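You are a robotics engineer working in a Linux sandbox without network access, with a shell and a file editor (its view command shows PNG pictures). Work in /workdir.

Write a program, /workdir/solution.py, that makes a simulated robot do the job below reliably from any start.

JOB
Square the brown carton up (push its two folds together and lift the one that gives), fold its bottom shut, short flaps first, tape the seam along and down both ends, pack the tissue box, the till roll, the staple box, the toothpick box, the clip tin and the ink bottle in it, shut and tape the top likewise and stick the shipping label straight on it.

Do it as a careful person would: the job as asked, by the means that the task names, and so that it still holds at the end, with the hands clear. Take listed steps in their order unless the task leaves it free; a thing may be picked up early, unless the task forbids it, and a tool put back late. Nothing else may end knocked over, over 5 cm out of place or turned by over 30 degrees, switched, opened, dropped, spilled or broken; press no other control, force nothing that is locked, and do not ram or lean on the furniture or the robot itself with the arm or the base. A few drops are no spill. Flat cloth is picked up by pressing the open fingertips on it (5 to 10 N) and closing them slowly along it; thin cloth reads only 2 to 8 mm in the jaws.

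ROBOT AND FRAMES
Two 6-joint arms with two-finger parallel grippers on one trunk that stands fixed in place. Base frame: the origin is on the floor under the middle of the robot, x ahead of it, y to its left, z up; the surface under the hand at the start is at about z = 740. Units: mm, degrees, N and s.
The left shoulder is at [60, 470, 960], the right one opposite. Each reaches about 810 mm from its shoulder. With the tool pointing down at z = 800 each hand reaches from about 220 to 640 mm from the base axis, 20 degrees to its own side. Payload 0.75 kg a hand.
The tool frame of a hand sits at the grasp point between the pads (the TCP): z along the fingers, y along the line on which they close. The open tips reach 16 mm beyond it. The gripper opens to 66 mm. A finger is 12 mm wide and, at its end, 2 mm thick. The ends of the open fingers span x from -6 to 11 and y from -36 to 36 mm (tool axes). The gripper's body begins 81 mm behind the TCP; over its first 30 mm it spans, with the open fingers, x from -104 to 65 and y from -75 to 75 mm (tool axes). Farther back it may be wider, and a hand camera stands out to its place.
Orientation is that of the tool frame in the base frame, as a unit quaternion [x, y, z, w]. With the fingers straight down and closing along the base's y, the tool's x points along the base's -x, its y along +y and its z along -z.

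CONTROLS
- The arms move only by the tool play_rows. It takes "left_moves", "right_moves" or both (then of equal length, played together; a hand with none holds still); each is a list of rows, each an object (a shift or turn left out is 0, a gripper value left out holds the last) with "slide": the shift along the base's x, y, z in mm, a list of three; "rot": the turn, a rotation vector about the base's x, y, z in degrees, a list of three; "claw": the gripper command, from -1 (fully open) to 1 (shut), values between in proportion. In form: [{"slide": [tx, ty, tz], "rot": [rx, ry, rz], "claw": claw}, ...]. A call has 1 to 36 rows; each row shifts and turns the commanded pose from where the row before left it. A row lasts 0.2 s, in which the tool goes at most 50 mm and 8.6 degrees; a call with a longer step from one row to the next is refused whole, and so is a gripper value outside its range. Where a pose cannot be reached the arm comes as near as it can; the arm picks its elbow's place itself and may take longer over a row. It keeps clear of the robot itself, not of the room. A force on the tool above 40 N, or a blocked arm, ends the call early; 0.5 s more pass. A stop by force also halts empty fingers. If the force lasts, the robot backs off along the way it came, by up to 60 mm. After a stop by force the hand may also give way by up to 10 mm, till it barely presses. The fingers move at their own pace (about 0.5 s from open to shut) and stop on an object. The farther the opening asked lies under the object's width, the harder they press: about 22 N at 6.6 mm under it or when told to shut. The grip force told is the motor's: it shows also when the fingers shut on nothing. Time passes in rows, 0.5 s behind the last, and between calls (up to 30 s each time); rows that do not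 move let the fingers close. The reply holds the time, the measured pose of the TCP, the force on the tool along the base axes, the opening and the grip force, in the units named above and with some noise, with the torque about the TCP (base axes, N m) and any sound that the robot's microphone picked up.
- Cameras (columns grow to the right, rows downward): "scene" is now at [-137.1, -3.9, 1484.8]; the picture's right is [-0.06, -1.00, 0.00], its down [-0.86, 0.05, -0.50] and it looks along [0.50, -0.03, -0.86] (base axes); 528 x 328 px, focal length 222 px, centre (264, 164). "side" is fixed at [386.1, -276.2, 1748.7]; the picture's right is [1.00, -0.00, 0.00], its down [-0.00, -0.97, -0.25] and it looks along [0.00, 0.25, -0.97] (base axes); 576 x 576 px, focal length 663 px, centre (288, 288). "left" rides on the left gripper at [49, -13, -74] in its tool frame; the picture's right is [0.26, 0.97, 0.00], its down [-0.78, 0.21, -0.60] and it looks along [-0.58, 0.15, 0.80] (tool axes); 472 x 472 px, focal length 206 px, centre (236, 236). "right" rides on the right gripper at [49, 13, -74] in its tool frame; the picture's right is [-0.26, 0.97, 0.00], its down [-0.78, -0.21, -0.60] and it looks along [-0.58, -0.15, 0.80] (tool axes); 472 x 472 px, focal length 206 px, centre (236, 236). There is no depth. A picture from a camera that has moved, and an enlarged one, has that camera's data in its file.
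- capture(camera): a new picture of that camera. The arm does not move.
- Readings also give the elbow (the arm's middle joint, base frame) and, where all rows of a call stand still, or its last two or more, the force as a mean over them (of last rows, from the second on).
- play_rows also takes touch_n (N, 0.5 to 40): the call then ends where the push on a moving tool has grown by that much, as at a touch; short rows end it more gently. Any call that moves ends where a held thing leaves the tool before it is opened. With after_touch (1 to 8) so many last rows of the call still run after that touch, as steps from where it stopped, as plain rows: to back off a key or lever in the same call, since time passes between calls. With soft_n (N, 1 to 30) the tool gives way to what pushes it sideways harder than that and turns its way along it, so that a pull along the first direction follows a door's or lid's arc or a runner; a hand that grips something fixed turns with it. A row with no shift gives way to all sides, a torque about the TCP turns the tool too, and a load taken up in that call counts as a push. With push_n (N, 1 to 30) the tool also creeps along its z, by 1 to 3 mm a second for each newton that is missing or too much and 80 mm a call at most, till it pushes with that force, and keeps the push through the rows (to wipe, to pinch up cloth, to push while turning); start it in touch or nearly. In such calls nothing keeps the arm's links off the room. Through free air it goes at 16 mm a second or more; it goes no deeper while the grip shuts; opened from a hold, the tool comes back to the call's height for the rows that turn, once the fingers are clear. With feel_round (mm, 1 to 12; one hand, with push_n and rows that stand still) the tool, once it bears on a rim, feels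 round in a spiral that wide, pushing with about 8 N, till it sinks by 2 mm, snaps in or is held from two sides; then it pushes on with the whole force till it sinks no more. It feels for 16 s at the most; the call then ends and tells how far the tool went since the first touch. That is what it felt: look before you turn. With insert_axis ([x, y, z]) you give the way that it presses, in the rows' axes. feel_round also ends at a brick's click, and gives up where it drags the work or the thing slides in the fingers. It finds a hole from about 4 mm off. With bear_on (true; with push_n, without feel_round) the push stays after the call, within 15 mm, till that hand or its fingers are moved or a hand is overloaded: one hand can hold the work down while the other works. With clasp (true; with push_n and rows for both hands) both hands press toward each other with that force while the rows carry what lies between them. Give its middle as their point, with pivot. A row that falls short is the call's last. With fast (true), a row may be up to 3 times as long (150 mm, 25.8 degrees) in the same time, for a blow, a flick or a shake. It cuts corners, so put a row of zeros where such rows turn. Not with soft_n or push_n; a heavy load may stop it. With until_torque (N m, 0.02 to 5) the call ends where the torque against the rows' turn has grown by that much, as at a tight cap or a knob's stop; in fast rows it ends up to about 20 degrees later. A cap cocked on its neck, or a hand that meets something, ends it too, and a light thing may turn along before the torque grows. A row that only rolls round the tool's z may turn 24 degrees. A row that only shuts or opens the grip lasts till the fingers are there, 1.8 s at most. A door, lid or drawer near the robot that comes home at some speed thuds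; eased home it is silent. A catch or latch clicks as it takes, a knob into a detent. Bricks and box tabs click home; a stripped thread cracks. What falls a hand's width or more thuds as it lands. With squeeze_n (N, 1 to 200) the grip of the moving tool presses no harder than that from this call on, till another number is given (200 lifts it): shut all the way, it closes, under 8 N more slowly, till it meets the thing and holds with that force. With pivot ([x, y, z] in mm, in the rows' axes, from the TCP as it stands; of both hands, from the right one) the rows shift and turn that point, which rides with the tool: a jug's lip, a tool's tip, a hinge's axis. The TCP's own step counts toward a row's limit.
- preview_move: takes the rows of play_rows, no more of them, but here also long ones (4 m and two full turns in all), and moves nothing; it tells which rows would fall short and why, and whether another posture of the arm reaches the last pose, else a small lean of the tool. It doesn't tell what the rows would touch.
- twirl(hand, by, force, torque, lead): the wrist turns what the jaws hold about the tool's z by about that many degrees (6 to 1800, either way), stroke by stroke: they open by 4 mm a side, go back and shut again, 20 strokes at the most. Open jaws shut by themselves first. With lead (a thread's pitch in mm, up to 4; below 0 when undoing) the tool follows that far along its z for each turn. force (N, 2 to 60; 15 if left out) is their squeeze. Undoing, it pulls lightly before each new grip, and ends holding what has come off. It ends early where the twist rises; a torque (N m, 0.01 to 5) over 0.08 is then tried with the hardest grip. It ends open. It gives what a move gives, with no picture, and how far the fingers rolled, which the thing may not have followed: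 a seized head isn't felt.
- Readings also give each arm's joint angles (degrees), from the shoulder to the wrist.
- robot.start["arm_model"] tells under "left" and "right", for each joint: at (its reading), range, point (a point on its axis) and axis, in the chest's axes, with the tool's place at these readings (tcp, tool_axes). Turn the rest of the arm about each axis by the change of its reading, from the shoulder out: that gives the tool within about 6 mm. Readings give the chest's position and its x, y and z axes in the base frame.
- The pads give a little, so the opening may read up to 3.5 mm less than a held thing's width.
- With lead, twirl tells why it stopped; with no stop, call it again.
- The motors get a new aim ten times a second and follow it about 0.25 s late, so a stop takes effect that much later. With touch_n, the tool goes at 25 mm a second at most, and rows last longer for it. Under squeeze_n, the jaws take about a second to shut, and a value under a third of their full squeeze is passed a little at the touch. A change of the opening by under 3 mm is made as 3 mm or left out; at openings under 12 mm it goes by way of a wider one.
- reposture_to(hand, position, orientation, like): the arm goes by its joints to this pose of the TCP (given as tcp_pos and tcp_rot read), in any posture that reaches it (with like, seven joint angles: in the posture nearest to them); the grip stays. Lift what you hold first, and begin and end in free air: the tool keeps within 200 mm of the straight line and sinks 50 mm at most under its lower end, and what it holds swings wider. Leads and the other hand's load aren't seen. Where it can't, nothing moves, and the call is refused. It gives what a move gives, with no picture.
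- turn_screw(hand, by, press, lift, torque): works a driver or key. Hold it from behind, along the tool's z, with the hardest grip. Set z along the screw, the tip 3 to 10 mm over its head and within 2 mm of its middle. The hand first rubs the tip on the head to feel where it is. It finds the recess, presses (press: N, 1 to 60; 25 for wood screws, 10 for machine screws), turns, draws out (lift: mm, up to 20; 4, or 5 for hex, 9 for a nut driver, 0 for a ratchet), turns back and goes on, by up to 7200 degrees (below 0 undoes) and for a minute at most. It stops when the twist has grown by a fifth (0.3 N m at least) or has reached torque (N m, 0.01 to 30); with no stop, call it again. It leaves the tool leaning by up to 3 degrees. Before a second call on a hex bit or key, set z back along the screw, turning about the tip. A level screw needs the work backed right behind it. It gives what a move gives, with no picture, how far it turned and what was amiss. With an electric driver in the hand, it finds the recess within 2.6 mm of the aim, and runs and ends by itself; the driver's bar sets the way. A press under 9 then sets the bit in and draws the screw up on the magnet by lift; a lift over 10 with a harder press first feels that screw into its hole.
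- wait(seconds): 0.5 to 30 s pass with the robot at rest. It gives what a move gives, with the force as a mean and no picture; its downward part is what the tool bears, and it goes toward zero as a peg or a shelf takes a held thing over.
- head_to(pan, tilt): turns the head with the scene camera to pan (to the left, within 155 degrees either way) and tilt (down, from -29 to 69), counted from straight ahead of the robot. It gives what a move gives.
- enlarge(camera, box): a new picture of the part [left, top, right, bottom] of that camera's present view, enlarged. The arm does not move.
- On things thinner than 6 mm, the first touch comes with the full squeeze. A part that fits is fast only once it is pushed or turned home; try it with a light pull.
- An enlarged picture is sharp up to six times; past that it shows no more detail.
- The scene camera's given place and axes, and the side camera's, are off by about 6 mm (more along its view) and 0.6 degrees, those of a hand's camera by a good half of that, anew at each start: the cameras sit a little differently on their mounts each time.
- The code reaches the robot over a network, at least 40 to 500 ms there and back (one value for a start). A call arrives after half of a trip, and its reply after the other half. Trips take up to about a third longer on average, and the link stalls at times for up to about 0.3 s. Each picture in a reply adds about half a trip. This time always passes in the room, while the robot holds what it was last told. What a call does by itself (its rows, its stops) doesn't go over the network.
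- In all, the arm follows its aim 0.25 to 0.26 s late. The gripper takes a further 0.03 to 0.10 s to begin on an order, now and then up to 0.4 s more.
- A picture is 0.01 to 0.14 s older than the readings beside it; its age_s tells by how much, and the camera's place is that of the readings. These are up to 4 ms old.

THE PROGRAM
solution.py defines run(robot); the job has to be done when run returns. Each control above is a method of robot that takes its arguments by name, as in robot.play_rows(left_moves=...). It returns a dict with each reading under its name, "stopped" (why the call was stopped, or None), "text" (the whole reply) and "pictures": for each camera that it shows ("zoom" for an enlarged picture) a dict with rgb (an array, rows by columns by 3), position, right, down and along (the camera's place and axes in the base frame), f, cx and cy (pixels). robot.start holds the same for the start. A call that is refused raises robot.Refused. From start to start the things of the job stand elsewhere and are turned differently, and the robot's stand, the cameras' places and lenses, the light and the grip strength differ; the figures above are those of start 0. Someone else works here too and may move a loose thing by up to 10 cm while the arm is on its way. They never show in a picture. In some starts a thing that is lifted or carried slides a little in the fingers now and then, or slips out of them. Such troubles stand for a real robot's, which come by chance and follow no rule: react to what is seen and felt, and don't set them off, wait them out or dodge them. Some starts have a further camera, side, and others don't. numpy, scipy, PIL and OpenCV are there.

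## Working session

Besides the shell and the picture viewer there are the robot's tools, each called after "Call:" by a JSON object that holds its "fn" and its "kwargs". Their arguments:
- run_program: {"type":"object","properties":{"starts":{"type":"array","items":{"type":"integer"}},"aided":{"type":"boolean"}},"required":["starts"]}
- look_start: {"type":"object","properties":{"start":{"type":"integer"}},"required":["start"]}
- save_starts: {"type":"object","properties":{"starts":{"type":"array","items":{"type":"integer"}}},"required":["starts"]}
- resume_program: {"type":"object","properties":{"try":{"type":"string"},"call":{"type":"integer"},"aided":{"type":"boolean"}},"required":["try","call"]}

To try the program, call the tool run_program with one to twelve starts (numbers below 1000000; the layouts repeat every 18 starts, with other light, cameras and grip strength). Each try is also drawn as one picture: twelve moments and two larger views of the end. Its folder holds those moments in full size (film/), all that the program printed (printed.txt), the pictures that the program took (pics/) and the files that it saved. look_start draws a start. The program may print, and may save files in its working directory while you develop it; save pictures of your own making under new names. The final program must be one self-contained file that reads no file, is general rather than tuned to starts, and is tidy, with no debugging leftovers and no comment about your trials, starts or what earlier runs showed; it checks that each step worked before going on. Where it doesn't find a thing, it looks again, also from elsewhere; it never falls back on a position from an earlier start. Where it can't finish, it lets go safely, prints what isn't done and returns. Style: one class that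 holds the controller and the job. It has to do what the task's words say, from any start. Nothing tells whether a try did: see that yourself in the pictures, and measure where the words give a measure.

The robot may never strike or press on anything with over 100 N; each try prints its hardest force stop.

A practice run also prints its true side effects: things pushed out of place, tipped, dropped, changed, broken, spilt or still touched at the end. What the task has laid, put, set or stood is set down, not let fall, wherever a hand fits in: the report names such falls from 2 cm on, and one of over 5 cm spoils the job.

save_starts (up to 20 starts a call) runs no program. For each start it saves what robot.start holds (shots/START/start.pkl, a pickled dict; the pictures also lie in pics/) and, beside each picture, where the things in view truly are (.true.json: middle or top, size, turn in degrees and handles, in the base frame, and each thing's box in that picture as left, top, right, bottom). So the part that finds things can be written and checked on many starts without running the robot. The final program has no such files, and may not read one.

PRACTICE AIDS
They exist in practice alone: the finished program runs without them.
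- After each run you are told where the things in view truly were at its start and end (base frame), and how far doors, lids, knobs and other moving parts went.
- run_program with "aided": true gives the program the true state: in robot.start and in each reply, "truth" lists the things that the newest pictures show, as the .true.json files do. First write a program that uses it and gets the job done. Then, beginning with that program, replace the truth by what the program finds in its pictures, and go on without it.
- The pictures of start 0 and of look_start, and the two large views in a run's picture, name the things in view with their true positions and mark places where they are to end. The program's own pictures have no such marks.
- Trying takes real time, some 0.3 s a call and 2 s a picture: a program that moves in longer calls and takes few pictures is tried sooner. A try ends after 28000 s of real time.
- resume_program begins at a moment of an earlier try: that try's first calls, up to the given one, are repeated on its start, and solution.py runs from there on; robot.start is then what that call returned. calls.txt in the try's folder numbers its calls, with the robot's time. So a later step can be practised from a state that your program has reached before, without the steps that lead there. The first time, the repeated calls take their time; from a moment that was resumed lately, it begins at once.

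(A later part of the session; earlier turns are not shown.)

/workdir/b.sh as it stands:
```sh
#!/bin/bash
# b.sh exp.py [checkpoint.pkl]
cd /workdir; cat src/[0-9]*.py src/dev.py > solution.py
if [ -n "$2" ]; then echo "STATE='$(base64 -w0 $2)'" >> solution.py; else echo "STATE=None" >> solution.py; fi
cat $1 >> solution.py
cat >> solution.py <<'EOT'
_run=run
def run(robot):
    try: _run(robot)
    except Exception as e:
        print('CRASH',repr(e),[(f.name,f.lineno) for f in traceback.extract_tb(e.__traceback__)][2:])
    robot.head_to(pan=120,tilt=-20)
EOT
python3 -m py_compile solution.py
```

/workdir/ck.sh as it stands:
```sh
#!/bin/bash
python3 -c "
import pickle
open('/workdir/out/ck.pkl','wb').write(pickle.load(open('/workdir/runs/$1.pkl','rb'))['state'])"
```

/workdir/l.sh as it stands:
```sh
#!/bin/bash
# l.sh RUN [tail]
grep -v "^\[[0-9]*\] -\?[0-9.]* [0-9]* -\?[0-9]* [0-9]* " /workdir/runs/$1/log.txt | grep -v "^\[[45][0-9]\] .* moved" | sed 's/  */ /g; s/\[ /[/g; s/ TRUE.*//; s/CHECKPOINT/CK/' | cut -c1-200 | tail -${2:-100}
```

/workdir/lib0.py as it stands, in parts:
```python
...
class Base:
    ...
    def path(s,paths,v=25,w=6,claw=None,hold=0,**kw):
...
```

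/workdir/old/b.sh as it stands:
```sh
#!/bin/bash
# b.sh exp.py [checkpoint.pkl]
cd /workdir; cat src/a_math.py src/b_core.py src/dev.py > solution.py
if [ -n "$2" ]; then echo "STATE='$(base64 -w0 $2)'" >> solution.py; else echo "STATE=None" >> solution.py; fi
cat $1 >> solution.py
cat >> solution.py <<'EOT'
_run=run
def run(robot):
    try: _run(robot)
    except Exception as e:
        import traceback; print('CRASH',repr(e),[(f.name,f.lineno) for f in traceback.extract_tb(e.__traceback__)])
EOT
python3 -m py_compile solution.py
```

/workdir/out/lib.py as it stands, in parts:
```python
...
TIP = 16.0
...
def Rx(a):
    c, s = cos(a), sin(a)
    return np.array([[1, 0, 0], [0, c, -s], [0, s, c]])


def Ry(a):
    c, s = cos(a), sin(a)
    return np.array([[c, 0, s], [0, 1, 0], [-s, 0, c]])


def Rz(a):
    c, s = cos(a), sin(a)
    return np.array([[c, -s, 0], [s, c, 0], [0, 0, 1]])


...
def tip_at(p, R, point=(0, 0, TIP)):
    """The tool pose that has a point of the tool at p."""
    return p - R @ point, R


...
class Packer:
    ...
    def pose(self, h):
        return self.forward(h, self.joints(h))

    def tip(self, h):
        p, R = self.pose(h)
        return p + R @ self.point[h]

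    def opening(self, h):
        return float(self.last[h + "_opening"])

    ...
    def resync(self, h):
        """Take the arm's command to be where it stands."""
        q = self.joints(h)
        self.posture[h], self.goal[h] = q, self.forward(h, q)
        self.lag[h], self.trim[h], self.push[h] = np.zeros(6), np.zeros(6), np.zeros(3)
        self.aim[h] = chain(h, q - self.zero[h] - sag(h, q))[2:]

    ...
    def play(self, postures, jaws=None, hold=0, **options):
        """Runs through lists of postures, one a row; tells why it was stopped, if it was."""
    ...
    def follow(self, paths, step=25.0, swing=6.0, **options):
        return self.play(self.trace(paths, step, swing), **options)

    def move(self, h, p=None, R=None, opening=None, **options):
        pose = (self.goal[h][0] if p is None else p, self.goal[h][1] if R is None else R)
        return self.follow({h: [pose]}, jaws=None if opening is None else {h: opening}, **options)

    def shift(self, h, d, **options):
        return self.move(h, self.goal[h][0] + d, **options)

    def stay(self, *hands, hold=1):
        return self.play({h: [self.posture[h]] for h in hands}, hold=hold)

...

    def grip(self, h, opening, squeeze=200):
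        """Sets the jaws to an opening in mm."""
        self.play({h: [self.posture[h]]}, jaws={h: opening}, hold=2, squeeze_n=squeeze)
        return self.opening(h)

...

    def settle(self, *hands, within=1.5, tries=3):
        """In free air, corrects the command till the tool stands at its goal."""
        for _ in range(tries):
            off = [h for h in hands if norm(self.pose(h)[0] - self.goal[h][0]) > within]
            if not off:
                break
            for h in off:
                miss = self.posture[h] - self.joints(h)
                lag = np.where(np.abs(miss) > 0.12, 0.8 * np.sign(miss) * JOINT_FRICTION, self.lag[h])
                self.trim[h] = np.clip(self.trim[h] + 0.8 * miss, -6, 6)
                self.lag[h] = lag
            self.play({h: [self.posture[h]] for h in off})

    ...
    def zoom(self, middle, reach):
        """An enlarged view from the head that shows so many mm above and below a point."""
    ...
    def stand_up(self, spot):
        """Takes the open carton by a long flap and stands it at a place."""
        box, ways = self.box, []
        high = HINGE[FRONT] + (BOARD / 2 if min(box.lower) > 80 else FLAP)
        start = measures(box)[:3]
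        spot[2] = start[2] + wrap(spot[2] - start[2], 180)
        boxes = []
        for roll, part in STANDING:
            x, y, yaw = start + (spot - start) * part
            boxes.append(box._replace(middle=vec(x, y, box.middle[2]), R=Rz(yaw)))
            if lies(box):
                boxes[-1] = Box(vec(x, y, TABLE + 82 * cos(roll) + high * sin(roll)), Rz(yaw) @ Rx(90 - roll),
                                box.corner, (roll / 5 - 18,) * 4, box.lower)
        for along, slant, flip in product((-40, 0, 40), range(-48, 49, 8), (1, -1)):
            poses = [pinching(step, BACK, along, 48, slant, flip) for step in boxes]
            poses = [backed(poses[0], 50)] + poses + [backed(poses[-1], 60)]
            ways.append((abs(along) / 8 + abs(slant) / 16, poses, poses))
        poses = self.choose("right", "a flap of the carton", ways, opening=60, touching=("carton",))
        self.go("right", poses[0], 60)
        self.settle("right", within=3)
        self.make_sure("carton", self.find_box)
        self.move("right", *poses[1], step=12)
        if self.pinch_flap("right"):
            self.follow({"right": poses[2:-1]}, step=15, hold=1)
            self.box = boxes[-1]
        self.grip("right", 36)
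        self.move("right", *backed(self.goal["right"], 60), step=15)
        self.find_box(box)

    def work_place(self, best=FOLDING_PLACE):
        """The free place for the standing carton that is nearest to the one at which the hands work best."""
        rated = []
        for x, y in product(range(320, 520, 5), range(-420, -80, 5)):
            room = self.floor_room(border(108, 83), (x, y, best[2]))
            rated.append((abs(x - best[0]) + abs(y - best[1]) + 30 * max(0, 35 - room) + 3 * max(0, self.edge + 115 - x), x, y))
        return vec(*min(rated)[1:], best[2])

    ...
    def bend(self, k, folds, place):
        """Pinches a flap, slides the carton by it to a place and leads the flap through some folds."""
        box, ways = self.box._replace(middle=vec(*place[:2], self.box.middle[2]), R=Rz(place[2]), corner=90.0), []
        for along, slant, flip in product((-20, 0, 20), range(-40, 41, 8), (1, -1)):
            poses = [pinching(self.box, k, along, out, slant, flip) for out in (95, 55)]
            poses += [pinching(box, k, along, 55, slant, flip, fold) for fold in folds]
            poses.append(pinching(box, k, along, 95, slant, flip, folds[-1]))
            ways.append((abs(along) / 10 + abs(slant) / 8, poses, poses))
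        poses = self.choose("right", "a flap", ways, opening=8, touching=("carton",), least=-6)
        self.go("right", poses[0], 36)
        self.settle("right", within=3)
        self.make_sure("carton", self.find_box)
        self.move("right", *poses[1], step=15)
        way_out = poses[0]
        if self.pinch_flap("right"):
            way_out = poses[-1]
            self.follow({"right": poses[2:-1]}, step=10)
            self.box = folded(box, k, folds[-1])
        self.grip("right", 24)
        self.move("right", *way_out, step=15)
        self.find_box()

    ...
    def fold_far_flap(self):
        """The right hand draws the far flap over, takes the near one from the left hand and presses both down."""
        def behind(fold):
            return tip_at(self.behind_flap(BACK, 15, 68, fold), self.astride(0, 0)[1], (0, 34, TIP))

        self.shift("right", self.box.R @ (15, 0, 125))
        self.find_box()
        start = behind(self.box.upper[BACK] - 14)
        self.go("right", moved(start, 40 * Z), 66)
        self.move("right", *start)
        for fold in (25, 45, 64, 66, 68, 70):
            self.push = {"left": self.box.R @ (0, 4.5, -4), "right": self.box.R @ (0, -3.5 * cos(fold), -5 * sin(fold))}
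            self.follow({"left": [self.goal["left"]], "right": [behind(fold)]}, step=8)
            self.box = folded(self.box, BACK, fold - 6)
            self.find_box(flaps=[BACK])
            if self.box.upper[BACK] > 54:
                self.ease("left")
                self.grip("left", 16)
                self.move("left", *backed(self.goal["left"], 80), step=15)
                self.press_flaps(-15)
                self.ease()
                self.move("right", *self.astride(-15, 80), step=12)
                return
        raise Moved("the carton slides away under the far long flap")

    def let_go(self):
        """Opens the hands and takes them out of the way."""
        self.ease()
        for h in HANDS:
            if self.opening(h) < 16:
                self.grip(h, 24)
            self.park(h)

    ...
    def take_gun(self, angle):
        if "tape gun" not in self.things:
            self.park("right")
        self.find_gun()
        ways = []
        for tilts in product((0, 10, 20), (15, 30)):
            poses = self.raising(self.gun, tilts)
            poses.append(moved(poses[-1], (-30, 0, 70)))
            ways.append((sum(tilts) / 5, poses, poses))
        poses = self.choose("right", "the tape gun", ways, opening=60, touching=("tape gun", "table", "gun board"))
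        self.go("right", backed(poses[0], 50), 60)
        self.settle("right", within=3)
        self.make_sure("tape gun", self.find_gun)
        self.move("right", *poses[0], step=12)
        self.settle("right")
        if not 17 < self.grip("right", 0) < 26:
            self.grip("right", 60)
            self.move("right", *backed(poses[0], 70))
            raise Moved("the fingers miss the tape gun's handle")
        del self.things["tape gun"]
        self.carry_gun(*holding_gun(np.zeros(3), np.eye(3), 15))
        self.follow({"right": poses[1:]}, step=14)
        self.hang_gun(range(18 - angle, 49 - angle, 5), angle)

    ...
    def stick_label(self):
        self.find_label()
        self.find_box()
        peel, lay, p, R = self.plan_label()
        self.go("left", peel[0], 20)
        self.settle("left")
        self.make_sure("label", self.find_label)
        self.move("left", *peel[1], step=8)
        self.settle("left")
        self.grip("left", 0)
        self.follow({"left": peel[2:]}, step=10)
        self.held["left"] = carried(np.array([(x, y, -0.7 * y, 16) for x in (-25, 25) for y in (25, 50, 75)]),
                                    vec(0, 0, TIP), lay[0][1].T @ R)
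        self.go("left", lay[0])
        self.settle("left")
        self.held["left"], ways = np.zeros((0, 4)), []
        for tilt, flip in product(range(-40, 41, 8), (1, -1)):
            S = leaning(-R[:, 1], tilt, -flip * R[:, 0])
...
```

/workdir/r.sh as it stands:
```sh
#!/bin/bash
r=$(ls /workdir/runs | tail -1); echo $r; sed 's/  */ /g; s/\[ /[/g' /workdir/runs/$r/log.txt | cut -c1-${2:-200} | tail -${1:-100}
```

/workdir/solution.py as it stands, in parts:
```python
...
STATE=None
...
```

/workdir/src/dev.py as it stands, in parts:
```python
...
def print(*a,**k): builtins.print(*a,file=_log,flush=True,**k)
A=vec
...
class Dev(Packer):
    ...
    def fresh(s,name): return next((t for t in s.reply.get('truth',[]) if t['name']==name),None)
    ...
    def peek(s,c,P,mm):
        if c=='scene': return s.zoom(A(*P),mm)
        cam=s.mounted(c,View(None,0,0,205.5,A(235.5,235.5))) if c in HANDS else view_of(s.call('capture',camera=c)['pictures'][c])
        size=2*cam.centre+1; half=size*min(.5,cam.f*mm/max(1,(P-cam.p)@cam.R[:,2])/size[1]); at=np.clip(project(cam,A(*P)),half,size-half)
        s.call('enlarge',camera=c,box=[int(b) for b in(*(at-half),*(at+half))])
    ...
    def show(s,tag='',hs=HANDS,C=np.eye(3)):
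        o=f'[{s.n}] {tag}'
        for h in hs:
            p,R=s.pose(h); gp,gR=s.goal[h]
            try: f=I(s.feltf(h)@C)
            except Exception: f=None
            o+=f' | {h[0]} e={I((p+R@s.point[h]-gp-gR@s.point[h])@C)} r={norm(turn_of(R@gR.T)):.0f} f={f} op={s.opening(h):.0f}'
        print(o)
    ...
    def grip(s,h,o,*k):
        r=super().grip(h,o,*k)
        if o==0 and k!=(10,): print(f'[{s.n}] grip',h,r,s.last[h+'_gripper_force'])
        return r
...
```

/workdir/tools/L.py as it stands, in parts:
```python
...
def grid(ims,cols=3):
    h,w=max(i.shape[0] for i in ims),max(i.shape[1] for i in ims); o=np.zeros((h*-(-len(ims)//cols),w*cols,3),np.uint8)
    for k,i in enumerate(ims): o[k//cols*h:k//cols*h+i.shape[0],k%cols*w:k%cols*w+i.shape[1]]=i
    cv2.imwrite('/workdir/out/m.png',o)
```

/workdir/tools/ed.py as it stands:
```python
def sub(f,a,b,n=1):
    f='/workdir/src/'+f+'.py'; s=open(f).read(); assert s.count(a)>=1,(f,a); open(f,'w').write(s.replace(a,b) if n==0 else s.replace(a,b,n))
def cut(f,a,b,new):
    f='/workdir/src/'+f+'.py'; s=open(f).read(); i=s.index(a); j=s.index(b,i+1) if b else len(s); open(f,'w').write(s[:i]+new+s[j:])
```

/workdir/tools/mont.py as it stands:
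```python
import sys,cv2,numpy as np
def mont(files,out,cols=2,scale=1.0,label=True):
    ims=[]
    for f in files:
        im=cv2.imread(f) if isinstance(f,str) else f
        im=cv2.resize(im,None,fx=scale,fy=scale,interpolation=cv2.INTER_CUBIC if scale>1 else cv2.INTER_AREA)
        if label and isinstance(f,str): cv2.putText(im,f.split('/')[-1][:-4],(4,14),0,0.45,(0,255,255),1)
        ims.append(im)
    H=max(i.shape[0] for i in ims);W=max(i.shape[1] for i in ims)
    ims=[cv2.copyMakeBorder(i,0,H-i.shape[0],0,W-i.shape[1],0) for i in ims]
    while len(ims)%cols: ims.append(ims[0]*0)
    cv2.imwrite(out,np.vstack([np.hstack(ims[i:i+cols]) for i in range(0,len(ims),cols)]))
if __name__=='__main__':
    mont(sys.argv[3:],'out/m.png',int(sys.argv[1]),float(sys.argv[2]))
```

View /workdir/out/m.png

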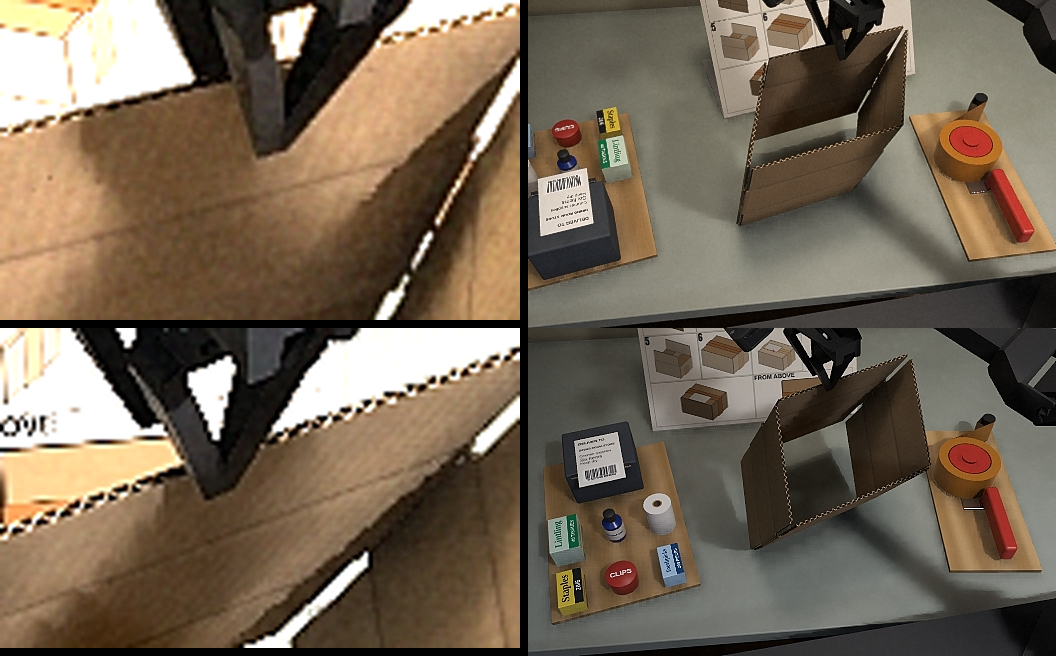

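```bash
cd /workdir && for n in 59 60 63 64 65 67 68 70 71 72; do echo -n "$n: "; grep " grip " runs/113_start$n/log.txt | awk '$4<8 && $4>1{printf "%s%s/%.0f ", substr($3,1,1),$4,$5}'; echo; done; for n in 37 41 46 48 50; do echo -n "$n: "; grep " grip " runs/110_start$n/log.txt | awk '$4<8 && $4>1{printf "%s%s/%.0f ", substr($3,1,1),$4,$5}'; echo; done
cat > e.py <<'E'
def run(robot):
    s=Dev(robot,STATE)
    def ang():
        s.zoom(s.box.middle,215); t=s.fresh('brown carton back bottom flap'); return t and (t['now'],t['centre'])
    def pf(h):
        t=s.last['clock']; print('before',ang())
        s.grip(h,0,14); print('dt %.1f'%(s.last['clock']-t),ang()); s.grip(h,60); print('open',ang())
        for o in (2,1,.5,.1):
            t=s.last['clock']; r=s.grip(h,o); print(o,r,s.last['right_gripper_force'],'dt %.1f'%(s.last['clock']-t)); s.stay(h,hold=4); print('   ',s.opening(h),s.last['right_gripper_force']); s.grip(h,60); print('open',ang())
        raise Trouble
    s.pinch_flap=pf
    s.go=lambda *a:0; s.settle=lambda *a,**k:0
    s.stand_up(s.work_place())
E
./ck.sh 113_start63/v_0115_box; ./b.sh e.py out/ck.pkl
```

```text
59: r3.6/13 r2.7/15 r2.7/14 l2.7/15 r3.8/15 r2.7/14 l2.7/14 
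60: r3.3/14 r2.7/15 r2.7/14 l2.7/14 r4.2/13 
63: r3.7/15 
64: r3.7/14 
65: r3.8/14 r2.8/13 r2.7/15 l2.7/15 
67: r3.5/16 r2.5/16 r2.8/16 l2.5/17 r3.8/16 
68: r3.5/14 r2.6/14 r2.6/15 l2.6/14 r3.5/14 r2.6/15 l2.9/14 
70: r3.8/13 r2.8/13 r2.8/13 l2.8/14 
71: r3.6/14 r2.9/14 r2.9/14 l2.9/14 r4.0/15 r2.9/15 l2.9/14 
72: r3.8/14 r2.7/14 r2.7/15 l2.7/14 r3.8/15 r2.7/14 l2.7/13 
37: r3.7/22 r2.6/21 r2.6/21 l2.6/21 r3.5/21 r2.7/21 l2.6/21 
41: r3.1/33 
46: r3.2/34 r2.4/34 r2.4/33 l2.4/33 
48: r3.2/33 r2.3/33 r2.4/33 l2.4/33 r3.1/33 r2.4/33 r2.4/33 l2.4/33 
50: r3.2/26 r2.5/27 r2.5/28 l2.5/27 r3.2/27 r2.5/26 r2.5/27 l2.5/27 
```

Call:
{"fn": "resume_program", "kwargs": {"try": "113_start63", "call": 114, "aided": true}}

```text
start 63: the program ran to its end; ended at 242 s after 1 calls; force stops 0; side effects: none; picture: runs/114_start63/film.png
truly, at the start (base frame, mm): brown carton middle [448.0, -75.0, 742.0], turned -72.0 degrees; tissue box middle [557.0, 157.0, 768.0], turned -172.0 degrees; brown carton inside top [406.0, -89.0, 823.0], turned -72.0 degrees; till roll middle [536.0, 312.0, 776.0], turned 98.0 degrees; staple box middle [653.0, 170.0, 761.0], turned -172.0 degrees; toothpick box middle [632.0, 325.0, 763.0], turned -172.0 degrees; clip tin middle [642.0, 247.0, 762.0], turned 98.0 degrees; ink bottle middle [546.0, 235.0, 779.0], turned 98.0 degrees; shipping label middle [432.0, 219.0, 823.0], turned 98.0 degrees; brown carton left bottom flap middle [357.0, -79.0, 748.0], turned to 0.0 degrees (shut 90.0, open 0.0); brown carton front bottom flap middle [362.0, -104.0, 742.0], turned to 0.0 degrees (shut 90.0, open 0.0); brown carton left wall middle [440.0, -51.0, 748.0], turned to 2.0 degrees (shut 90.0, open 0.0); label feeder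 middle [407.0, 216.0, 785.0], turned 98.0 degrees; brown carton back bottom flap middle [412.0, -256.0, 751.0], turned to 0.0 degrees (shut 90.0, open 0.0); brown carton left top flap middle [523.0, -24.0, 748.0], turned to 0.0 degrees (shut 90.0, open 0.0); brown carton front top flap middle [535.0, -46.0, 742.0], turned to 0.0 degrees (shut 90.0, open 0.0)
truly, at the end (base frame, mm): brown carton middle [399.0, -132.0, 742.0], turned -83.0 degrees; tissue box middle [557.0, 157.0, 768.0], turned -172.0 degrees; brown carton inside top [355.0, -137.0, 824.0], turned -83.0 degrees; till roll middle [536.0, 312.0, 776.0], turned 98.0 degrees; staple box middle [653.0, 170.0, 761.0], turned -172.0 degrees; toothpick box middle [632.0, 325.0, 763.0], turned -172.0 degrees; clip tin middle [642.0, 247.0, 762.0], turned 98.0 degrees; ink bottle middle [546.0, 235.0, 779.0], turned 98.0 degrees; shipping label middle [432.0, 219.0, 823.0], turned 98.0 degrees; brown carton back bottom flap middle [312.0, -174.0, 902.0], turned to 0.0 degrees (shut 90.0, open 0.0); brown carton back wall middle [403.0, -163.0, 902.0], turned to 101.6 degrees (shut 90.0, open 0.0); brown carton left bottom flap middle [302.0, -52.0, 822.0], turned to 0.0 degrees (shut 90.0, open 0.0); brown carton front bottom flap middle [308.0, -142.0, 742.0], turned to 0.0 degrees (shut 90.0, open 0.0); brown carton right wall middle [414.0, -254.0, 822.0], turned to 78.4 degrees (shut 90.0, open 0.0); brown carton left wall middle [388.0, -41.0, 822.0], turned to 78.4 degrees (shut 90.0, open 0.0); brown carton back top flap middle [494.0, -152.0, 902.0], turned to 0.0 degrees (shut 90.0, open 0.0)
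truly, parts that move: brown carton left bottom flap turns from 90 (shut) to 0 (open) degrees: 0 at the start, 0 to 0 on the way, 0 at the end; brown carton front bottom flap turns from 90 (shut) to 0 (open) degrees: 0 at the start, 0 to 0 on the way, 0 at the end; brown carton left wall turns from 90 (shut) to 0 (open) degrees: 2 at the start, 2 to 135 on the way, 78.4 at the end; brown carton back bottom flap turns from 90 (shut) to 0 (open) degrees: 0 at the start, 0 to 0 on the way, 0 at the end; brown carton left top flap turns from 90 (shut) to 0 (open) degrees: 0 at the start, 0 to 0 on the way, 0 at the end; brown carton front top flap turns from 90 (shut) to 0 (open) degrees: 0 at the start, 0 to 0 on the way, -0 at the end; brown carton back wall turns from 90 (shut) to 0 (open) degrees: 178 at the start, 45 to 178 on the way, 101.6 at the end; brown carton back top flap turns from 90 (shut) to 0 (open) degrees: 0 at the start, 0 to 0 on the way, 0 at the end
```

```bash
cd /workdir && ./r.sh
```

```text
114_start63
CRASH AttributeError("Can't get local object 'run.<locals>.pf'") [('stand_up', 1324), ('make_sure', 2119), ('make_sure', 1162), ('find_box', 2103), ('state', 2093)]
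```

```bash
cd /workdir && sed -i 's/def pf(h)/def pf(s,h)/; s/s.pinch_flap=pf/Dev.pinch_flap=pf/; s/s.go=lambda/Dev.go=lambda/; s/s.settle=lambda/Dev.settle=lambda/' e.py && ./b.sh e.py out/ck.pkl
```

```text
(no output)
```

Call:
{"fn": "resume_program", "kwargs": {"try": "113_start63", "call": 114, "aided": true}}

```text
start 63: the program ran to its end; ended at 280 s after 24 calls; force stops 0; side effects: none; picture: runs/115_start63/film.png
truly, at the start (base frame, mm): brown carton middle [448.0, -75.0, 742.0], turned -72.0 degrees; tissue box middle [557.0, 157.0, 768.0], turned -172.0 degrees; brown carton inside top [406.0, -89.0, 823.0], turned -72.0 degrees; till roll middle [536.0, 312.0, 776.0], turned 98.0 degrees; staple box middle [653.0, 170.0, 761.0], turned -172.0 degrees; toothpick box middle [632.0, 325.0, 763.0], turned -172.0 degrees; clip tin middle [642.0, 247.0, 762.0], turned 98.0 degrees; ink bottle middle [546.0, 235.0, 779.0], turned 98.0 degrees; shipping label middle [432.0, 219.0, 823.0], turned 98.0 degrees; brown carton left bottom flap middle [357.0, -79.0, 748.0], turned to 0.0 degrees (shut 90.0, open 0.0); brown carton front bottom flap middle [362.0, -104.0, 742.0], turned to 0.0 degrees (shut 90.0, open 0.0); brown carton left wall middle [440.0, -51.0, 748.0], turned to 2.0 degrees (shut 90.0, open 0.0); label feeder middle [407.0, 216.0, 785.0], turned 98.0 degrees; brown carton back bottom flap middle [412.0, -256.0, 751.0], turned to 0.0 degrees (shut 90.0, open 0.0); brown carton left top flap middle [523.0, -24.0, 748.0], turned to 0.0 degrees (shut 90.0, open 0.0); brown carton front top flap middle [535.0, -46.0, 742.0], turned to 0.0 degrees (shut 90.0, open 0.0)
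truly, at the end (base frame, mm): brown carton middle [372.0, -131.0, 742.0], turned -85.0 degrees; tissue box middle [557.0, 157.0, 768.0], turned -172.0 degrees; till roll middle [536.0, 312.0, 776.0], turned 98.0 degrees; staple box middle [653.0, 170.0, 761.0], turned -172.0 degrees; toothpick box middle [632.0, 325.0, 763.0], turned -172.0 degrees; clip tin middle [642.0, 247.0, 762.0], turned 98.0 degrees; ink bottle middle [546.0, 235.0, 779.0], turned 98.0 degrees; shipping label middle [432.0, 219.0, 823.0], turned 98.0 degrees; brown carton back bottom flap middle [285.0, -177.0, 902.0], turned to -1.2 degrees (shut 90.0, open 0.0); brown carton back wall middle [376.0, -169.0, 901.0], turned to 104.0 degrees (shut 90.0, open 0.0); brown carton right bottom flap middle [296.0, -264.0, 821.0], turned to -0.0 degrees (shut 90.0, open 0.0); brown carton right wall middle [383.0, -257.0, 821.0], turned to 76.0 degrees (shut 90.0, open 0.0); brown carton left bottom flap middle [278.0, -51.0, 822.0], turned to 0.0 degrees (shut 90.0, open 0.0); brown carton back top flap middle [467.0, -162.0, 901.0], turned to 0.1 degrees (shut 90.0, open 0.0); brown carton left wall middle [365.0, -44.0, 822.0], turned to 76.0 degrees (shut 90.0, open 0.0); brown carton front bottom flap middle [281.0, -139.0, 742.0], turned to 0.4 degrees (shut 90.0, open 0.0)
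truly, parts that move: brown carton left bottom flap turns from 90 (shut) to 0 (open) degrees: 0 at the start, 0 to 0 on the way, 0 at the end; brown carton front bottom flap turns from 90 (shut) to 0 (open) degrees: 0 at the start, 0 to 0.4 on the way, 0.4 at the end; brown carton left wall turns from 90 (shut) to 0 (open) degrees: 2 at the start, 2 to 78.4 on the way, 76 at the end; brown carton back bottom flap turns from 90 (shut) to 0 (open) degrees: 0 at the start, -9.4 to 0 on the way, -1.2 at the end; brown carton left top flap turns from 90 (shut) to 0 (open) degrees: 0 at the start, 0 to 0 on the way, 0 at the end; brown carton front top flap turns from 90 (shut) to 0 (open) degrees: 0 at the start, 0 to 0 on the way, 0 at the end; brown carton right bottom flap turns from 90 (shut) to 0 (open) degrees: -0 at the start, -0 to -0 on the way, -0 at the end; brown carton back wall turns from 90 (shut) to 0 (open) degrees: 101.6 at the start, 101.6 to 104 on the way, 104 at the end
```

```bash
cd /workdir && ./r.sh
```

```text
115_start63
before (0.0, [312.0, -174.0, 902.0])
[118] grip right 3.7 14.0
dt 5.4 (-7.2, [318.0, -173.0, 915.0])
open (-1.3, [308.0, -174.0, 903.0])
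2 3.7 10.1 dt 3.2
 3.7 9.5
open (-1.3, [302.0, -175.0, 903.0])
1 3.1 32.8 dt 2.6
 3.1 33.1
open (-1.2, [296.0, -176.0, 902.0])
0.5 3.1 33.0 dt 2.3
 2.7 33.1
open (-1.2, [290.0, -176.0, 902.0])
0.1 2.7 33.4 dt 2.4
 2.7 33.2
open (-1.2, [285.0, -177.0, 902.0])
CRASH RuntimeError() [('stand_up', 1326), ('pf', 2207)]
```

```bash
cd /workdir && cat > e.py <<'E'
def run(robot):
    s=Dev(robot,STATE); h='right'; s.resync(h)
    def ang(tag):
        s.zoom(A(400,-200,900),215); t=s.fresh('brown carton back bottom flap'); p,R=s.pose(h)
        print(tag,'op',s.opening(h),t and (t['now'],t['centre'],(A(*t['centre'])-p)@R)); s.peek(h,s.tip(h),35)
    ang('start')
    s.grip(h,12); ang('12')
    s.grip(h,24); ang('24')
    s.grip(h,0); ang('0')
    s.grip(h,24); ang('24')
    p,R=s.goal[h]; tip=p+R[:,2]*TIP
    for a in (15,30,0,-15,-30,0):
        s.move(h,*tip_at(tip,R@Rx(a))); ang(f'rx {a}')
E
./ck.sh 113_start63/v_0115_box; ./b.sh e.py out/ck.pkl
```

```text
(no output)
```

Call:
{"fn": "resume_program", "kwargs": {"try": "113_start63", "call": 118, "aided": true}}

```text
start 63: the program ran to its end; ended at 280 s after 27 calls; force stops 0; side effects: none; picture: runs/116_start63/film.png
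truly, at the start (base frame, mm): brown carton middle [448.0, -75.0, 742.0], turned -72.0 degrees; tissue box middle [557.0, 157.0, 768.0], turned -172.0 degrees; brown carton inside top [406.0, -89.0, 823.0], turned -72.0 degrees; till roll middle [536.0, 312.0, 776.0], turned 98.0 degrees; staple box middle [653.0, 170.0, 761.0], turned -172.0 degrees; toothpick box middle [632.0, 325.0, 763.0], turned -172.0 degrees; clip tin middle [642.0, 247.0, 762.0], turned 98.0 degrees; ink bottle middle [546.0, 235.0, 779.0], turned 98.0 degrees; shipping label middle [432.0, 219.0, 823.0], turned 98.0 degrees; brown carton left bottom flap middle [357.0, -79.0, 748.0], turned to 0.0 degrees (shut 90.0, open 0.0); brown carton front bottom flap middle [362.0, -104.0, 742.0], turned to 0.0 degrees (shut 90.0, open 0.0); brown carton left wall middle [440.0, -51.0, 748.0], turned to 2.0 degrees (shut 90.0, open 0.0); label feeder middle [407.0, 216.0, 785.0], turned 98.0 degrees; brown carton back bottom flap middle [412.0, -256.0, 751.0], turned to 0.0 degrees (shut 90.0, open 0.0); brown carton left top flap middle [523.0, -24.0, 748.0], turned to 0.0 degrees (shut 90.0, open 0.0); brown carton front top flap middle [535.0, -46.0, 742.0], turned to 0.0 degrees (shut 90.0, open 0.0)
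truly, at the end (base frame, mm): brown carton middle [294.0, -188.0, 871.0], turned -76.0 degrees; tissue box middle [557.0, 157.0, 768.0], turned -172.0 degrees; brown carton inside top [373.0, -167.0, 916.0], turned -76.0 degrees; till roll middle [536.0, 312.0, 776.0], turned 98.0 degrees; staple box middle [653.0, 170.0, 761.0], turned -172.0 degrees; toothpick box middle [632.0, 325.0, 763.0], turned -172.0 degrees; clip tin middle [642.0, 247.0, 762.0], turned 98.0 degrees; ink bottle middle [546.0, 235.0, 779.0], turned 98.0 degrees; shipping label middle [432.0, 219.0, 823.0], turned 98.0 degrees; brown carton back bottom flap middle [455.0, -203.0, 963.0], turned to 1.5 degrees (shut 90.0, open 0.0); brown carton back wall middle [456.0, -203.0, 871.0], turned to 110.3 degrees (shut 90.0, open 0.0); brown carton right bottom flap middle [401.0, -300.0, 959.0], turned to -1.3 degrees (shut 90.0, open 0.0); brown carton left bottom flap middle [349.0, -92.0, 959.0], turned to -0.0 degrees (shut 90.0, open 0.0); brown carton right wall middle [401.0, -299.0, 871.0], turned to 69.7 degrees (shut 90.0, open 0.0); brown carton front bottom flap middle [294.0, -188.0, 963.0], turned to 0.0 degrees (shut 90.0, open 0.0); brown carton left wall middle [349.0, -92.0, 871.0], turned to 69.7 degrees (shut 90.0, open 0.0)
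truly, parts that move: brown carton left bottom flap turns from 90 (shut) to 0 (open) degrees: 0 at the start, 0 to 0 on the way, -0 at the end; brown carton front bottom flap turns from 90 (shut) to 0 (open) degrees: 0 at the start, 0 to 0 on the way, 0 at the end; brown carton left wall turns from 90 (shut) to 0 (open) degrees: 2 at the start, 2 to 78.4 on the way, 69.7 at the end; brown carton back bottom flap turns from 90 (shut) to 0 (open) degrees: 0 at the start, -7.2 to 9.2 on the way, 1.5 at the end; brown carton left top flap turns from 90 (shut) to 0 (open) degrees: 0 at the start, 0 to 0 on the way, 0 at the end; brown carton front top flap turns from 90 (shut) to 0 (open) degrees: 0 at the start, 0 to 0 on the way, 0 at the end; brown carton right bottom flap turns from 90 (shut) to 0 (open) degrees: -0 at the start, -2.3 to -0 on the way, -1.3 at the end; brown carton back wall turns from 90 (shut) to 0 (open) degrees: 101.6 at the start, 101.6 to 120.2 on the way, 110.3 at the end
```

```bash
cd /workdir && ./r.sh; R=$(ls -d runs/* | tail -1); python3 - $R <<'E'
exec(open('/workdir/tools/L.py').read())
fs=sorted(glob.glob(sys.argv[1]+'/pics/*zoom.png'),key=lambda f:int(os.path.basename(f).split('_')[0]))
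ims=[cv2.imread(f) for f in fs]; ims=[cv2.resize((255*(i/255)**.6).astype(np.uint8),(360,360)) for i in ims if i.shape[0]>400]
grid(ims[:8],4)
E
```

```text
116_start63
[114] RESYNC right [57.9 -16.1 72.8 -82.7 -13.5 125.1]
start op 9.9 (9.2, [487.0, -210.0, 987.0], array([-0.5, -5.1, 25.9]))
12 op 10.5 (-1.1, [459.0, -202.0, 963.0], array([4.1, 6.5, 27.5]))
24 op 24.5 (-1.1, [459.0, -202.0, 963.0], array([4.1, 6.5, 26.9]))
[123] grip right 2.4 33.2
0 op 2.4 (0.9, [462.0, -201.0, 963.0], array([4. , 3.4, 27. ]))
24 op 24.5 (1.0, [462.0, -201.0, 963.0], array([3.8, 2.6, 26.1]))
rx 15 op 24.5 (1.0, [462.0, -201.0, 963.0], array([4.7, 2.3, 17.8]))
rx 30 op 24.5 (1.0, [457.0, -203.0, 963.0], array([5.2, 8. , 15.3]))
rx 0 op 24.5 (1.5, [455.0, -203.0, 963.0], array([5.2, 7.4, 20.3]))
rx -15 op 24.5 (1.5, [455.0, -203.0, 963.0], array([5.7, 5.6, 22.7]))
CRASH RuntimeError('the right arm does not reach [487. -210. 1011.]') [('move', 813), ('follow', 2166), ('follow', 809), ('trace', 803)]
```

View /workdir/out/m.png

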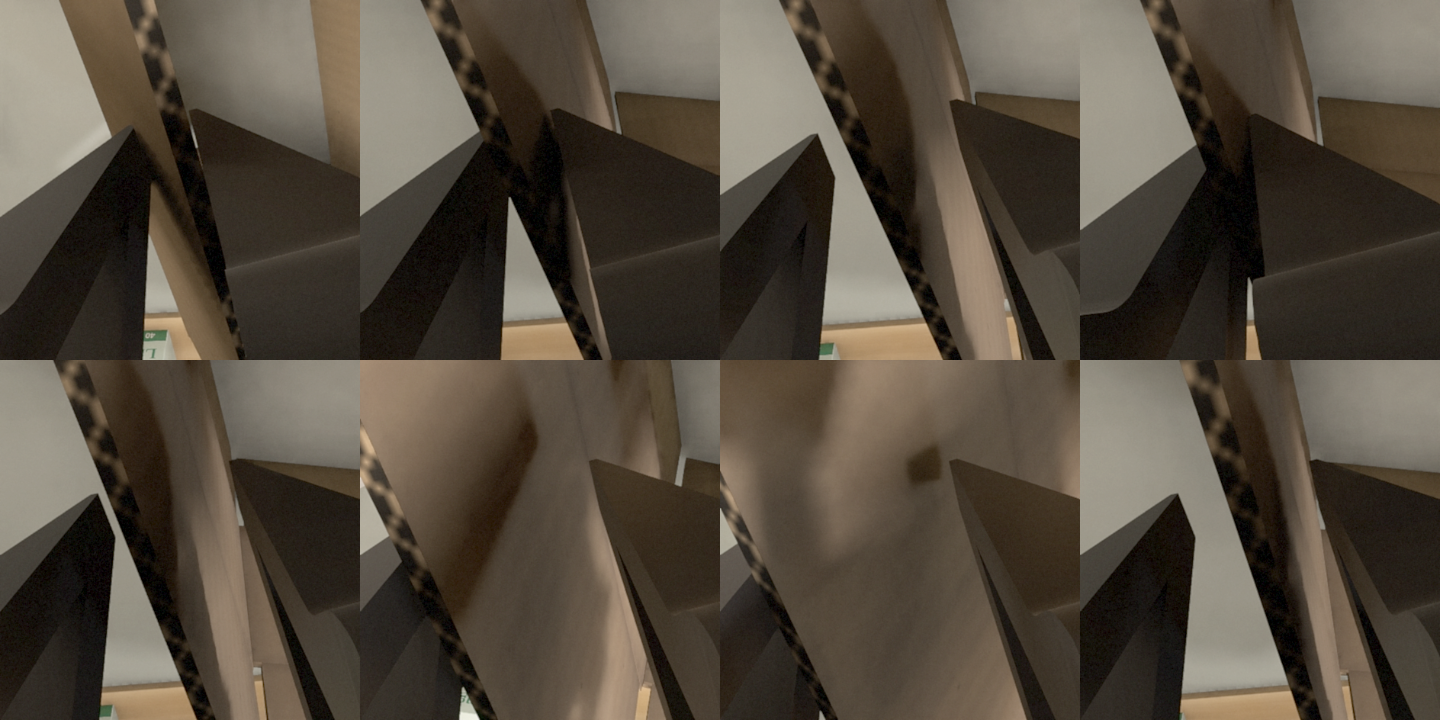

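```bash
cd /workdir && cat > e.py <<'E'
def run(robot):
    s=Dev(robot,STATE); h='right'; s.resync(h)
    def ang(tag):
        s.zoom(A(400,-200,900),215); t=s.fresh('brown carton back bottom flap'); p,R=s.pose(h)
        print(tag,'op',s.opening(h),t and (t['now'],t['centre'],(A(*t['centre'])-p)@R)); s.peek(h,s.tip(h),35)
    def test(tag):
        s.shift(h,12*Z); ang(tag); s.shift(h,-12*Z)
    test('start')
    s.grip(h,4); s.grip(h,0,14); s.play({h:[s.posture[h]]},jaws={h:24},hold=2); test('reclosed')
    p,R=s.goal[h]; tip=p+R[:,2]*TIP
    s.move(h,*tip_at(tip,R@Rx(30))); s.move(h,p,R); test('rx+')
    s.move(h,*tip_at(tip,R@Rx(-15))); s.move(h,p,R); test('rx-')
    s.move(h,*tip_at(tip,R@Rz(30))); s.move(h,p,R); test('rz')
    s.shift(h,-15*Z); s.move(h,p,R); test('down')
    s.move(h,*tip_at(tip,R@Ry(25))); s.move(h,p,R); test('ry')
E
./b.sh e.py out/ck.pkl; cat > tools/zs.py <<'E'
exec(open('/workdir/tools/L.py').read())
fs=sorted(glob.glob(sorted(glob.glob('/workdir/runs/*'))[-1]+'/pics/*zoom.png'),key=lambda f:int(os.path.basename(f).split('_')[0]))
ims=[cv2.imread(f) for f in fs]; ims=[cv2.resize((255*(i/255)**.6).astype(np.uint8),(300,300)) for i in ims if i.shape[0]>400]
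grid(ims[:int(sys.argv[1])],4)
E
```

```text
(no output)
```

Call:
{"fn": "resume_program", "kwargs": {"try": "113_start63", "call": 119, "aided": true}}

```text
start 63: the program ran to its end; ended at 304 s after 42 calls; force stops 0; side effects: none; picture: runs/117_start63/film.png
truly, at the start (base frame, mm): brown carton middle [448.0, -75.0, 742.0], turned -72.0 degrees; tissue box middle [557.0, 157.0, 768.0], turned -172.0 degrees; brown carton inside top [406.0, -89.0, 823.0], turned -72.0 degrees; till roll middle [536.0, 312.0, 776.0], turned 98.0 degrees; staple box middle [653.0, 170.0, 761.0], turned -172.0 degrees; toothpick box middle [632.0, 325.0, 763.0], turned -172.0 degrees; clip tin middle [642.0, 247.0, 762.0], turned 98.0 degrees; ink bottle middle [546.0, 235.0, 779.0], turned 98.0 degrees; shipping label middle [432.0, 219.0, 823.0], turned 98.0 degrees; brown carton left bottom flap middle [357.0, -79.0, 748.0], turned to 0.0 degrees (shut 90.0, open 0.0); brown carton front bottom flap middle [362.0, -104.0, 742.0], turned to 0.0 degrees (shut 90.0, open 0.0); brown carton left wall middle [440.0, -51.0, 748.0], turned to 2.0 degrees (shut 90.0, open 0.0); label feeder middle [407.0, 216.0, 785.0], turned 98.0 degrees; brown carton back bottom flap middle [412.0, -256.0, 751.0], turned to 0.0 degrees (shut 90.0, open 0.0); brown carton left top flap middle [523.0, -24.0, 748.0], turned to 0.0 degrees (shut 90.0, open 0.0); brown carton front top flap middle [535.0, -46.0, 742.0], turned to 0.0 degrees (shut 90.0, open 0.0)
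truly, at the end (base frame, mm): brown carton middle [295.0, -212.0, 871.0], turned -75.0 degrees; tissue box middle [557.0, 157.0, 768.0], turned -172.0 degrees; brown carton inside top [374.0, -191.0, 916.0], turned -75.0 degrees; till roll middle [536.0, 312.0, 776.0], turned 98.0 degrees; staple box middle [653.0, 170.0, 761.0], turned -172.0 degrees; toothpick box middle [632.0, 325.0, 763.0], turned -172.0 degrees; clip tin middle [642.0, 247.0, 762.0], turned 98.0 degrees; ink bottle middle [546.0, 235.0, 779.0], turned 98.0 degrees; shipping label middle [432.0, 219.0, 823.0], turned 98.0 degrees; brown carton back bottom flap middle [458.0, -214.0, 963.0], turned to -0.1 degrees (shut 90.0, open 0.0); brown carton back wall middle [458.0, -214.0, 871.0], turned to 105.8 degrees (shut 90.0, open 0.0); brown carton right bottom flap middle [403.0, -317.0, 959.0], turned to -1.3 degrees (shut 90.0, open 0.0); brown carton left bottom flap middle [350.0, -110.0, 959.0], turned to -0.0 degrees (shut 90.0, open 0.0); brown carton front bottom flap middle [295.0, -212.0, 963.0], turned to -0.0 degrees (shut 90.0, open 0.0); brown carton right wall middle [403.0, -316.0, 871.0], turned to 74.2 degrees (shut 90.0, open 0.0); brown carton left wall middle [350.0, -110.0, 871.0], turned to 74.2 degrees (shut 90.0, open 0.0)
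truly, parts that move: brown carton left bottom flap turns from 90 (shut) to 0 (open) degrees: 0 at the start, 0 to 0 on the way, -0 at the end; brown carton front bottom flap turns from 90 (shut) to 0 (open) degrees: 0 at the start, 0 to 0 on the way, -0 at the end; brown carton left wall turns from 90 (shut) to 0 (open) degrees: 2 at the start, 2 to 78.4 on the way, 74.2 at the end; brown carton back bottom flap turns from 90 (shut) to 0 (open) degrees: 0 at the start, -7.2 to 9.1 on the way, -0.1 at the end; brown carton left top flap turns from 90 (shut) to 0 (open) degrees: 0 at the start, 0 to 0 on the way, 0 at the end; brown carton front top flap turns from 90 (shut) to 0 (open) degrees: 0 at the start, 0 to 0 on the way, 0 at the end; brown carton right bottom flap turns from 90 (shut) to 0 (open) degrees: -0 at the start, -2.3 to -0 on the way, -1.3 at the end; brown carton back wall turns from 90 (shut) to 0 (open) degrees: 101.6 at the start, 101.6 to 120.2 on the way, 105.8 at the end
```

```bash
cd /workdir && ./r.sh; python3 tools/zs.py 4
```

```text
117_start63
[114] RESYNC right [55.8 -17.9 71.6 -84.2 -14.2 125. ]
start op 36.0 (1.2, [469.0, -209.0, 1001.0], array([15.2, -4.6, -1.2]))
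[120] grip right 2.7 14.0
reclosed op 23.8 (-0.4, [472.0, -210.0, 963.0], array([16.1, -7.2, 34.1]))
rx+ op 23.8 (0.6, [457.0, -214.0, 963.0], array([16.9, 8.2, 32. ]))
rx- op 23.8 (-0.1, [458.0, -214.0, 963.0], array([15.6, 7.2, 29.5]))
rz op 23.8 (-0.1, [458.0, -214.0, 963.0], array([15.2, 7.2, 31.1]))
down op 23.8 (-0.1, [458.0, -214.0, 963.0], array([16. , 9. , 34.2]))
ry op 23.8 (-0.1, [458.0, -214.0, 963.0], array([16.7, 7. , 29.7]))
```

View /workdir/out/m.png

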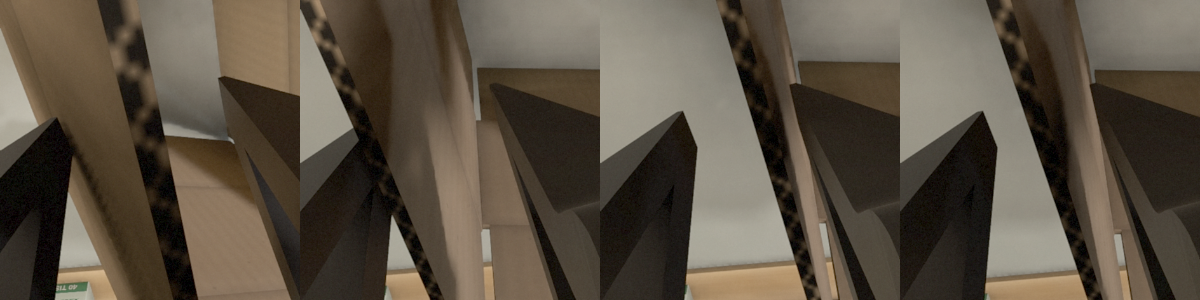

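```bash
cd /workdir
./l.sh 110_start41 6; sed -n '112,126p' runs/110_start41/calls.txt | tr '\n' ';'; ls runs/110_start41/v_01*; cat runs/111_start41/log.txt | head -20
```

```text
CK 60 square_up t=82
prise 0.5 True ground 2.6
[98] th=135 span=150 | l e=[0 -1 0] r=0 f=[1 -1 6] op=24 | r e=[1 0 0] r=0 f=[-1 -3 4] op=24
[109] box L [446 -235 -76 78 0 0 0 0] q=0.71x4 off [6 4 1 0] err [-3 0 0 0 0 0 0 0] dz -0
[114] grip right 3.1 33.1
CRASH RuntimeError('the carton is not to be seen') [('square_up', 1351), ('stand_at', 1337), ('stand_up', 1316), ('find_box', 2054), ('find_box', 1137)]
112 180.6 s enlarge;113 182.6 s play_rows;114 184.2 s play_rows;115 189.0 s play_rows;116 190.4 s play_rows;117 192.0 s play_rows;118 192.1 s enlarge;119 203.0 s enlarge;120 213.4 s enlarge;121 223.2 s enlarge;122 233.2 s play_rows;123 233.3 s capture;124 235.8 s play_rows;125 244.3 s head_to;runs/110_start41/v_0109_box.pkl
runs/110_start41/v_0112_box.pkl
runs/110_start41/v_0124_box.pkl
[117]  | l e=[-2 -1 -2] r=0 f=[1 1 1] op=24 | r e=[ 2 -2  0] r=1 f=[-4 -2  2] op=36
clock: 192.0
left_tcp_pos: [323.4, 541.4, 1059.3]
left_tcp_rot: [-0.138, 0.99, 0.016, 0.008]
left_wrist_force: [5.8, 0.4, 1.8]
left_ft_torque: [-0.06, -0.01, -0.06]
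left_opening: 24.1
left_gripper_force: 0.0
left_joint angles: [-13.9, -17.1, 0.0, 108.1, -1.7, 87.8, 2.0]
left_elbow: [29.9, 463.1, 1263.9]
right_tcp_pos: [457.1, -176.2, 1040.2]
right_tcp_rot: [0.785, -0.603, 0.114, 0.088]
right_wrist_force: [-13.1, -12.0, -6.5]
right_ft_torque: [0.16, -0.02, -0.04]
right_opening: 35.7
right_gripper_force: 0.1
right_joint angles: [42.4, 36.0, 0.0, 41.6, -15.6, 109.5, -66.9]
right_elbow: [226.0, -319.0, 1168.2]
right joints allow a turn about the tool's z of: [240.0, -100.0]
chest position: [0.2, 0.0, 960.1]
```

```bash
cd /workdir && python3 - <<'E'
exec(open('/workdir/tools/ed.py').read())
cut('3_motion','    def grip(','    def settle(','''    def grip(self, h, opening, squeeze=None):
        """Sets the jaws to an opening in mm, or shuts them with a squeeze in N."""
        self.play({h: [self.posture[h]]}, jaws={h: opening}, hold=2, **({"squeeze_n": squeeze} if squeeze else {}))
        return self.opening(h)

    def pinch_flap(self, h):
        """Lets a flap come into line with the pads before they press on it; tells whether they hold it."""
        self.grip(h, 4)
        return self.grip(h, 0, 14) > 0.8

    def release_flap(self, h, opening):
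        """A fingertip's edge may have dug into the card; a light pinch of the relaxed flap frees it."""
        self.grip(h, 12)
        self.grip(h, 2)
        self.grip(h, opening)

''')
sub('5_square','''            self.follow({"right": poses[2:-1]}, step=15, hold=1)
            self.box = boxes[-1]
        self.grip("right", 36)
''','''            self.follow({"right": poses[2:-1]}, step=15, hold=1, squeeze_n=26)
            self.box = boxes[-1]
        self.release_flap("right", 36)
''')
sub('6_fold','''        self.grip("right", 24)
        self.move("right", *way_out''','''        self.release_flap("right", 24)
        self.move("right", *way_out''')
sub('6_fold','''                self.grip("left", 16)
''','''                self.release_flap("left", 16)
''')
sub('6_fold','''                self.grip(h, 24)
''','''                self.release_flap(h, 24)
''')
sub('7_tape','self.grip("right", 0) < 26','self.grip("right", 0, 200) < 26')
sub('9_label','self.grip("left", 0)','self.grip("left", 0, 200)')
sub('dev','''        r=super().grip(h,o,*k)
        if o==0 and k!=(10,): print(f'[{s.n}] grip',h,r,s.last[h+'_gripper_force'])''','''        if o==12 and s.opening(h)>1: s.show('release',[h])
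        r=super().grip(h,o,*k)
        if k==(200,): print(f'[{s.n}] grip',h,r,s.last[h+'_gripper_force'])''')
E
cat > e.py <<'E'
def run(robot):
    s=Dev(robot,STATE); h='right'; s.resync(h)
    def ang(tag):
        s.zoom(A(400,-200,900),215); t=s.fresh('brown carton back bottom flap'); p,R=s.pose(h)
        print(tag,'op',s.opening(h),t and (t['now'],t['centre'],(A(*t['centre'])-p)@R))
    def test(tag):
        s.shift(h,12*Z); ang(tag); s.shift(h,-12*Z)
    test('start')
    s.release_flap(h,36); test('released')
    s.pinch_flap(h); s.grip(h,36); test('pinched')
    s.pinch_flap(h); s.play({h:[s.posture[h]]},hold=4,squeeze_n=26); print(s.opening(h),s.last['right_gripper_force'])
E
./ck.sh 110_start41/v_0112_box; ./b.sh e.py out/ck.pkl
```

```text
(no output)
```

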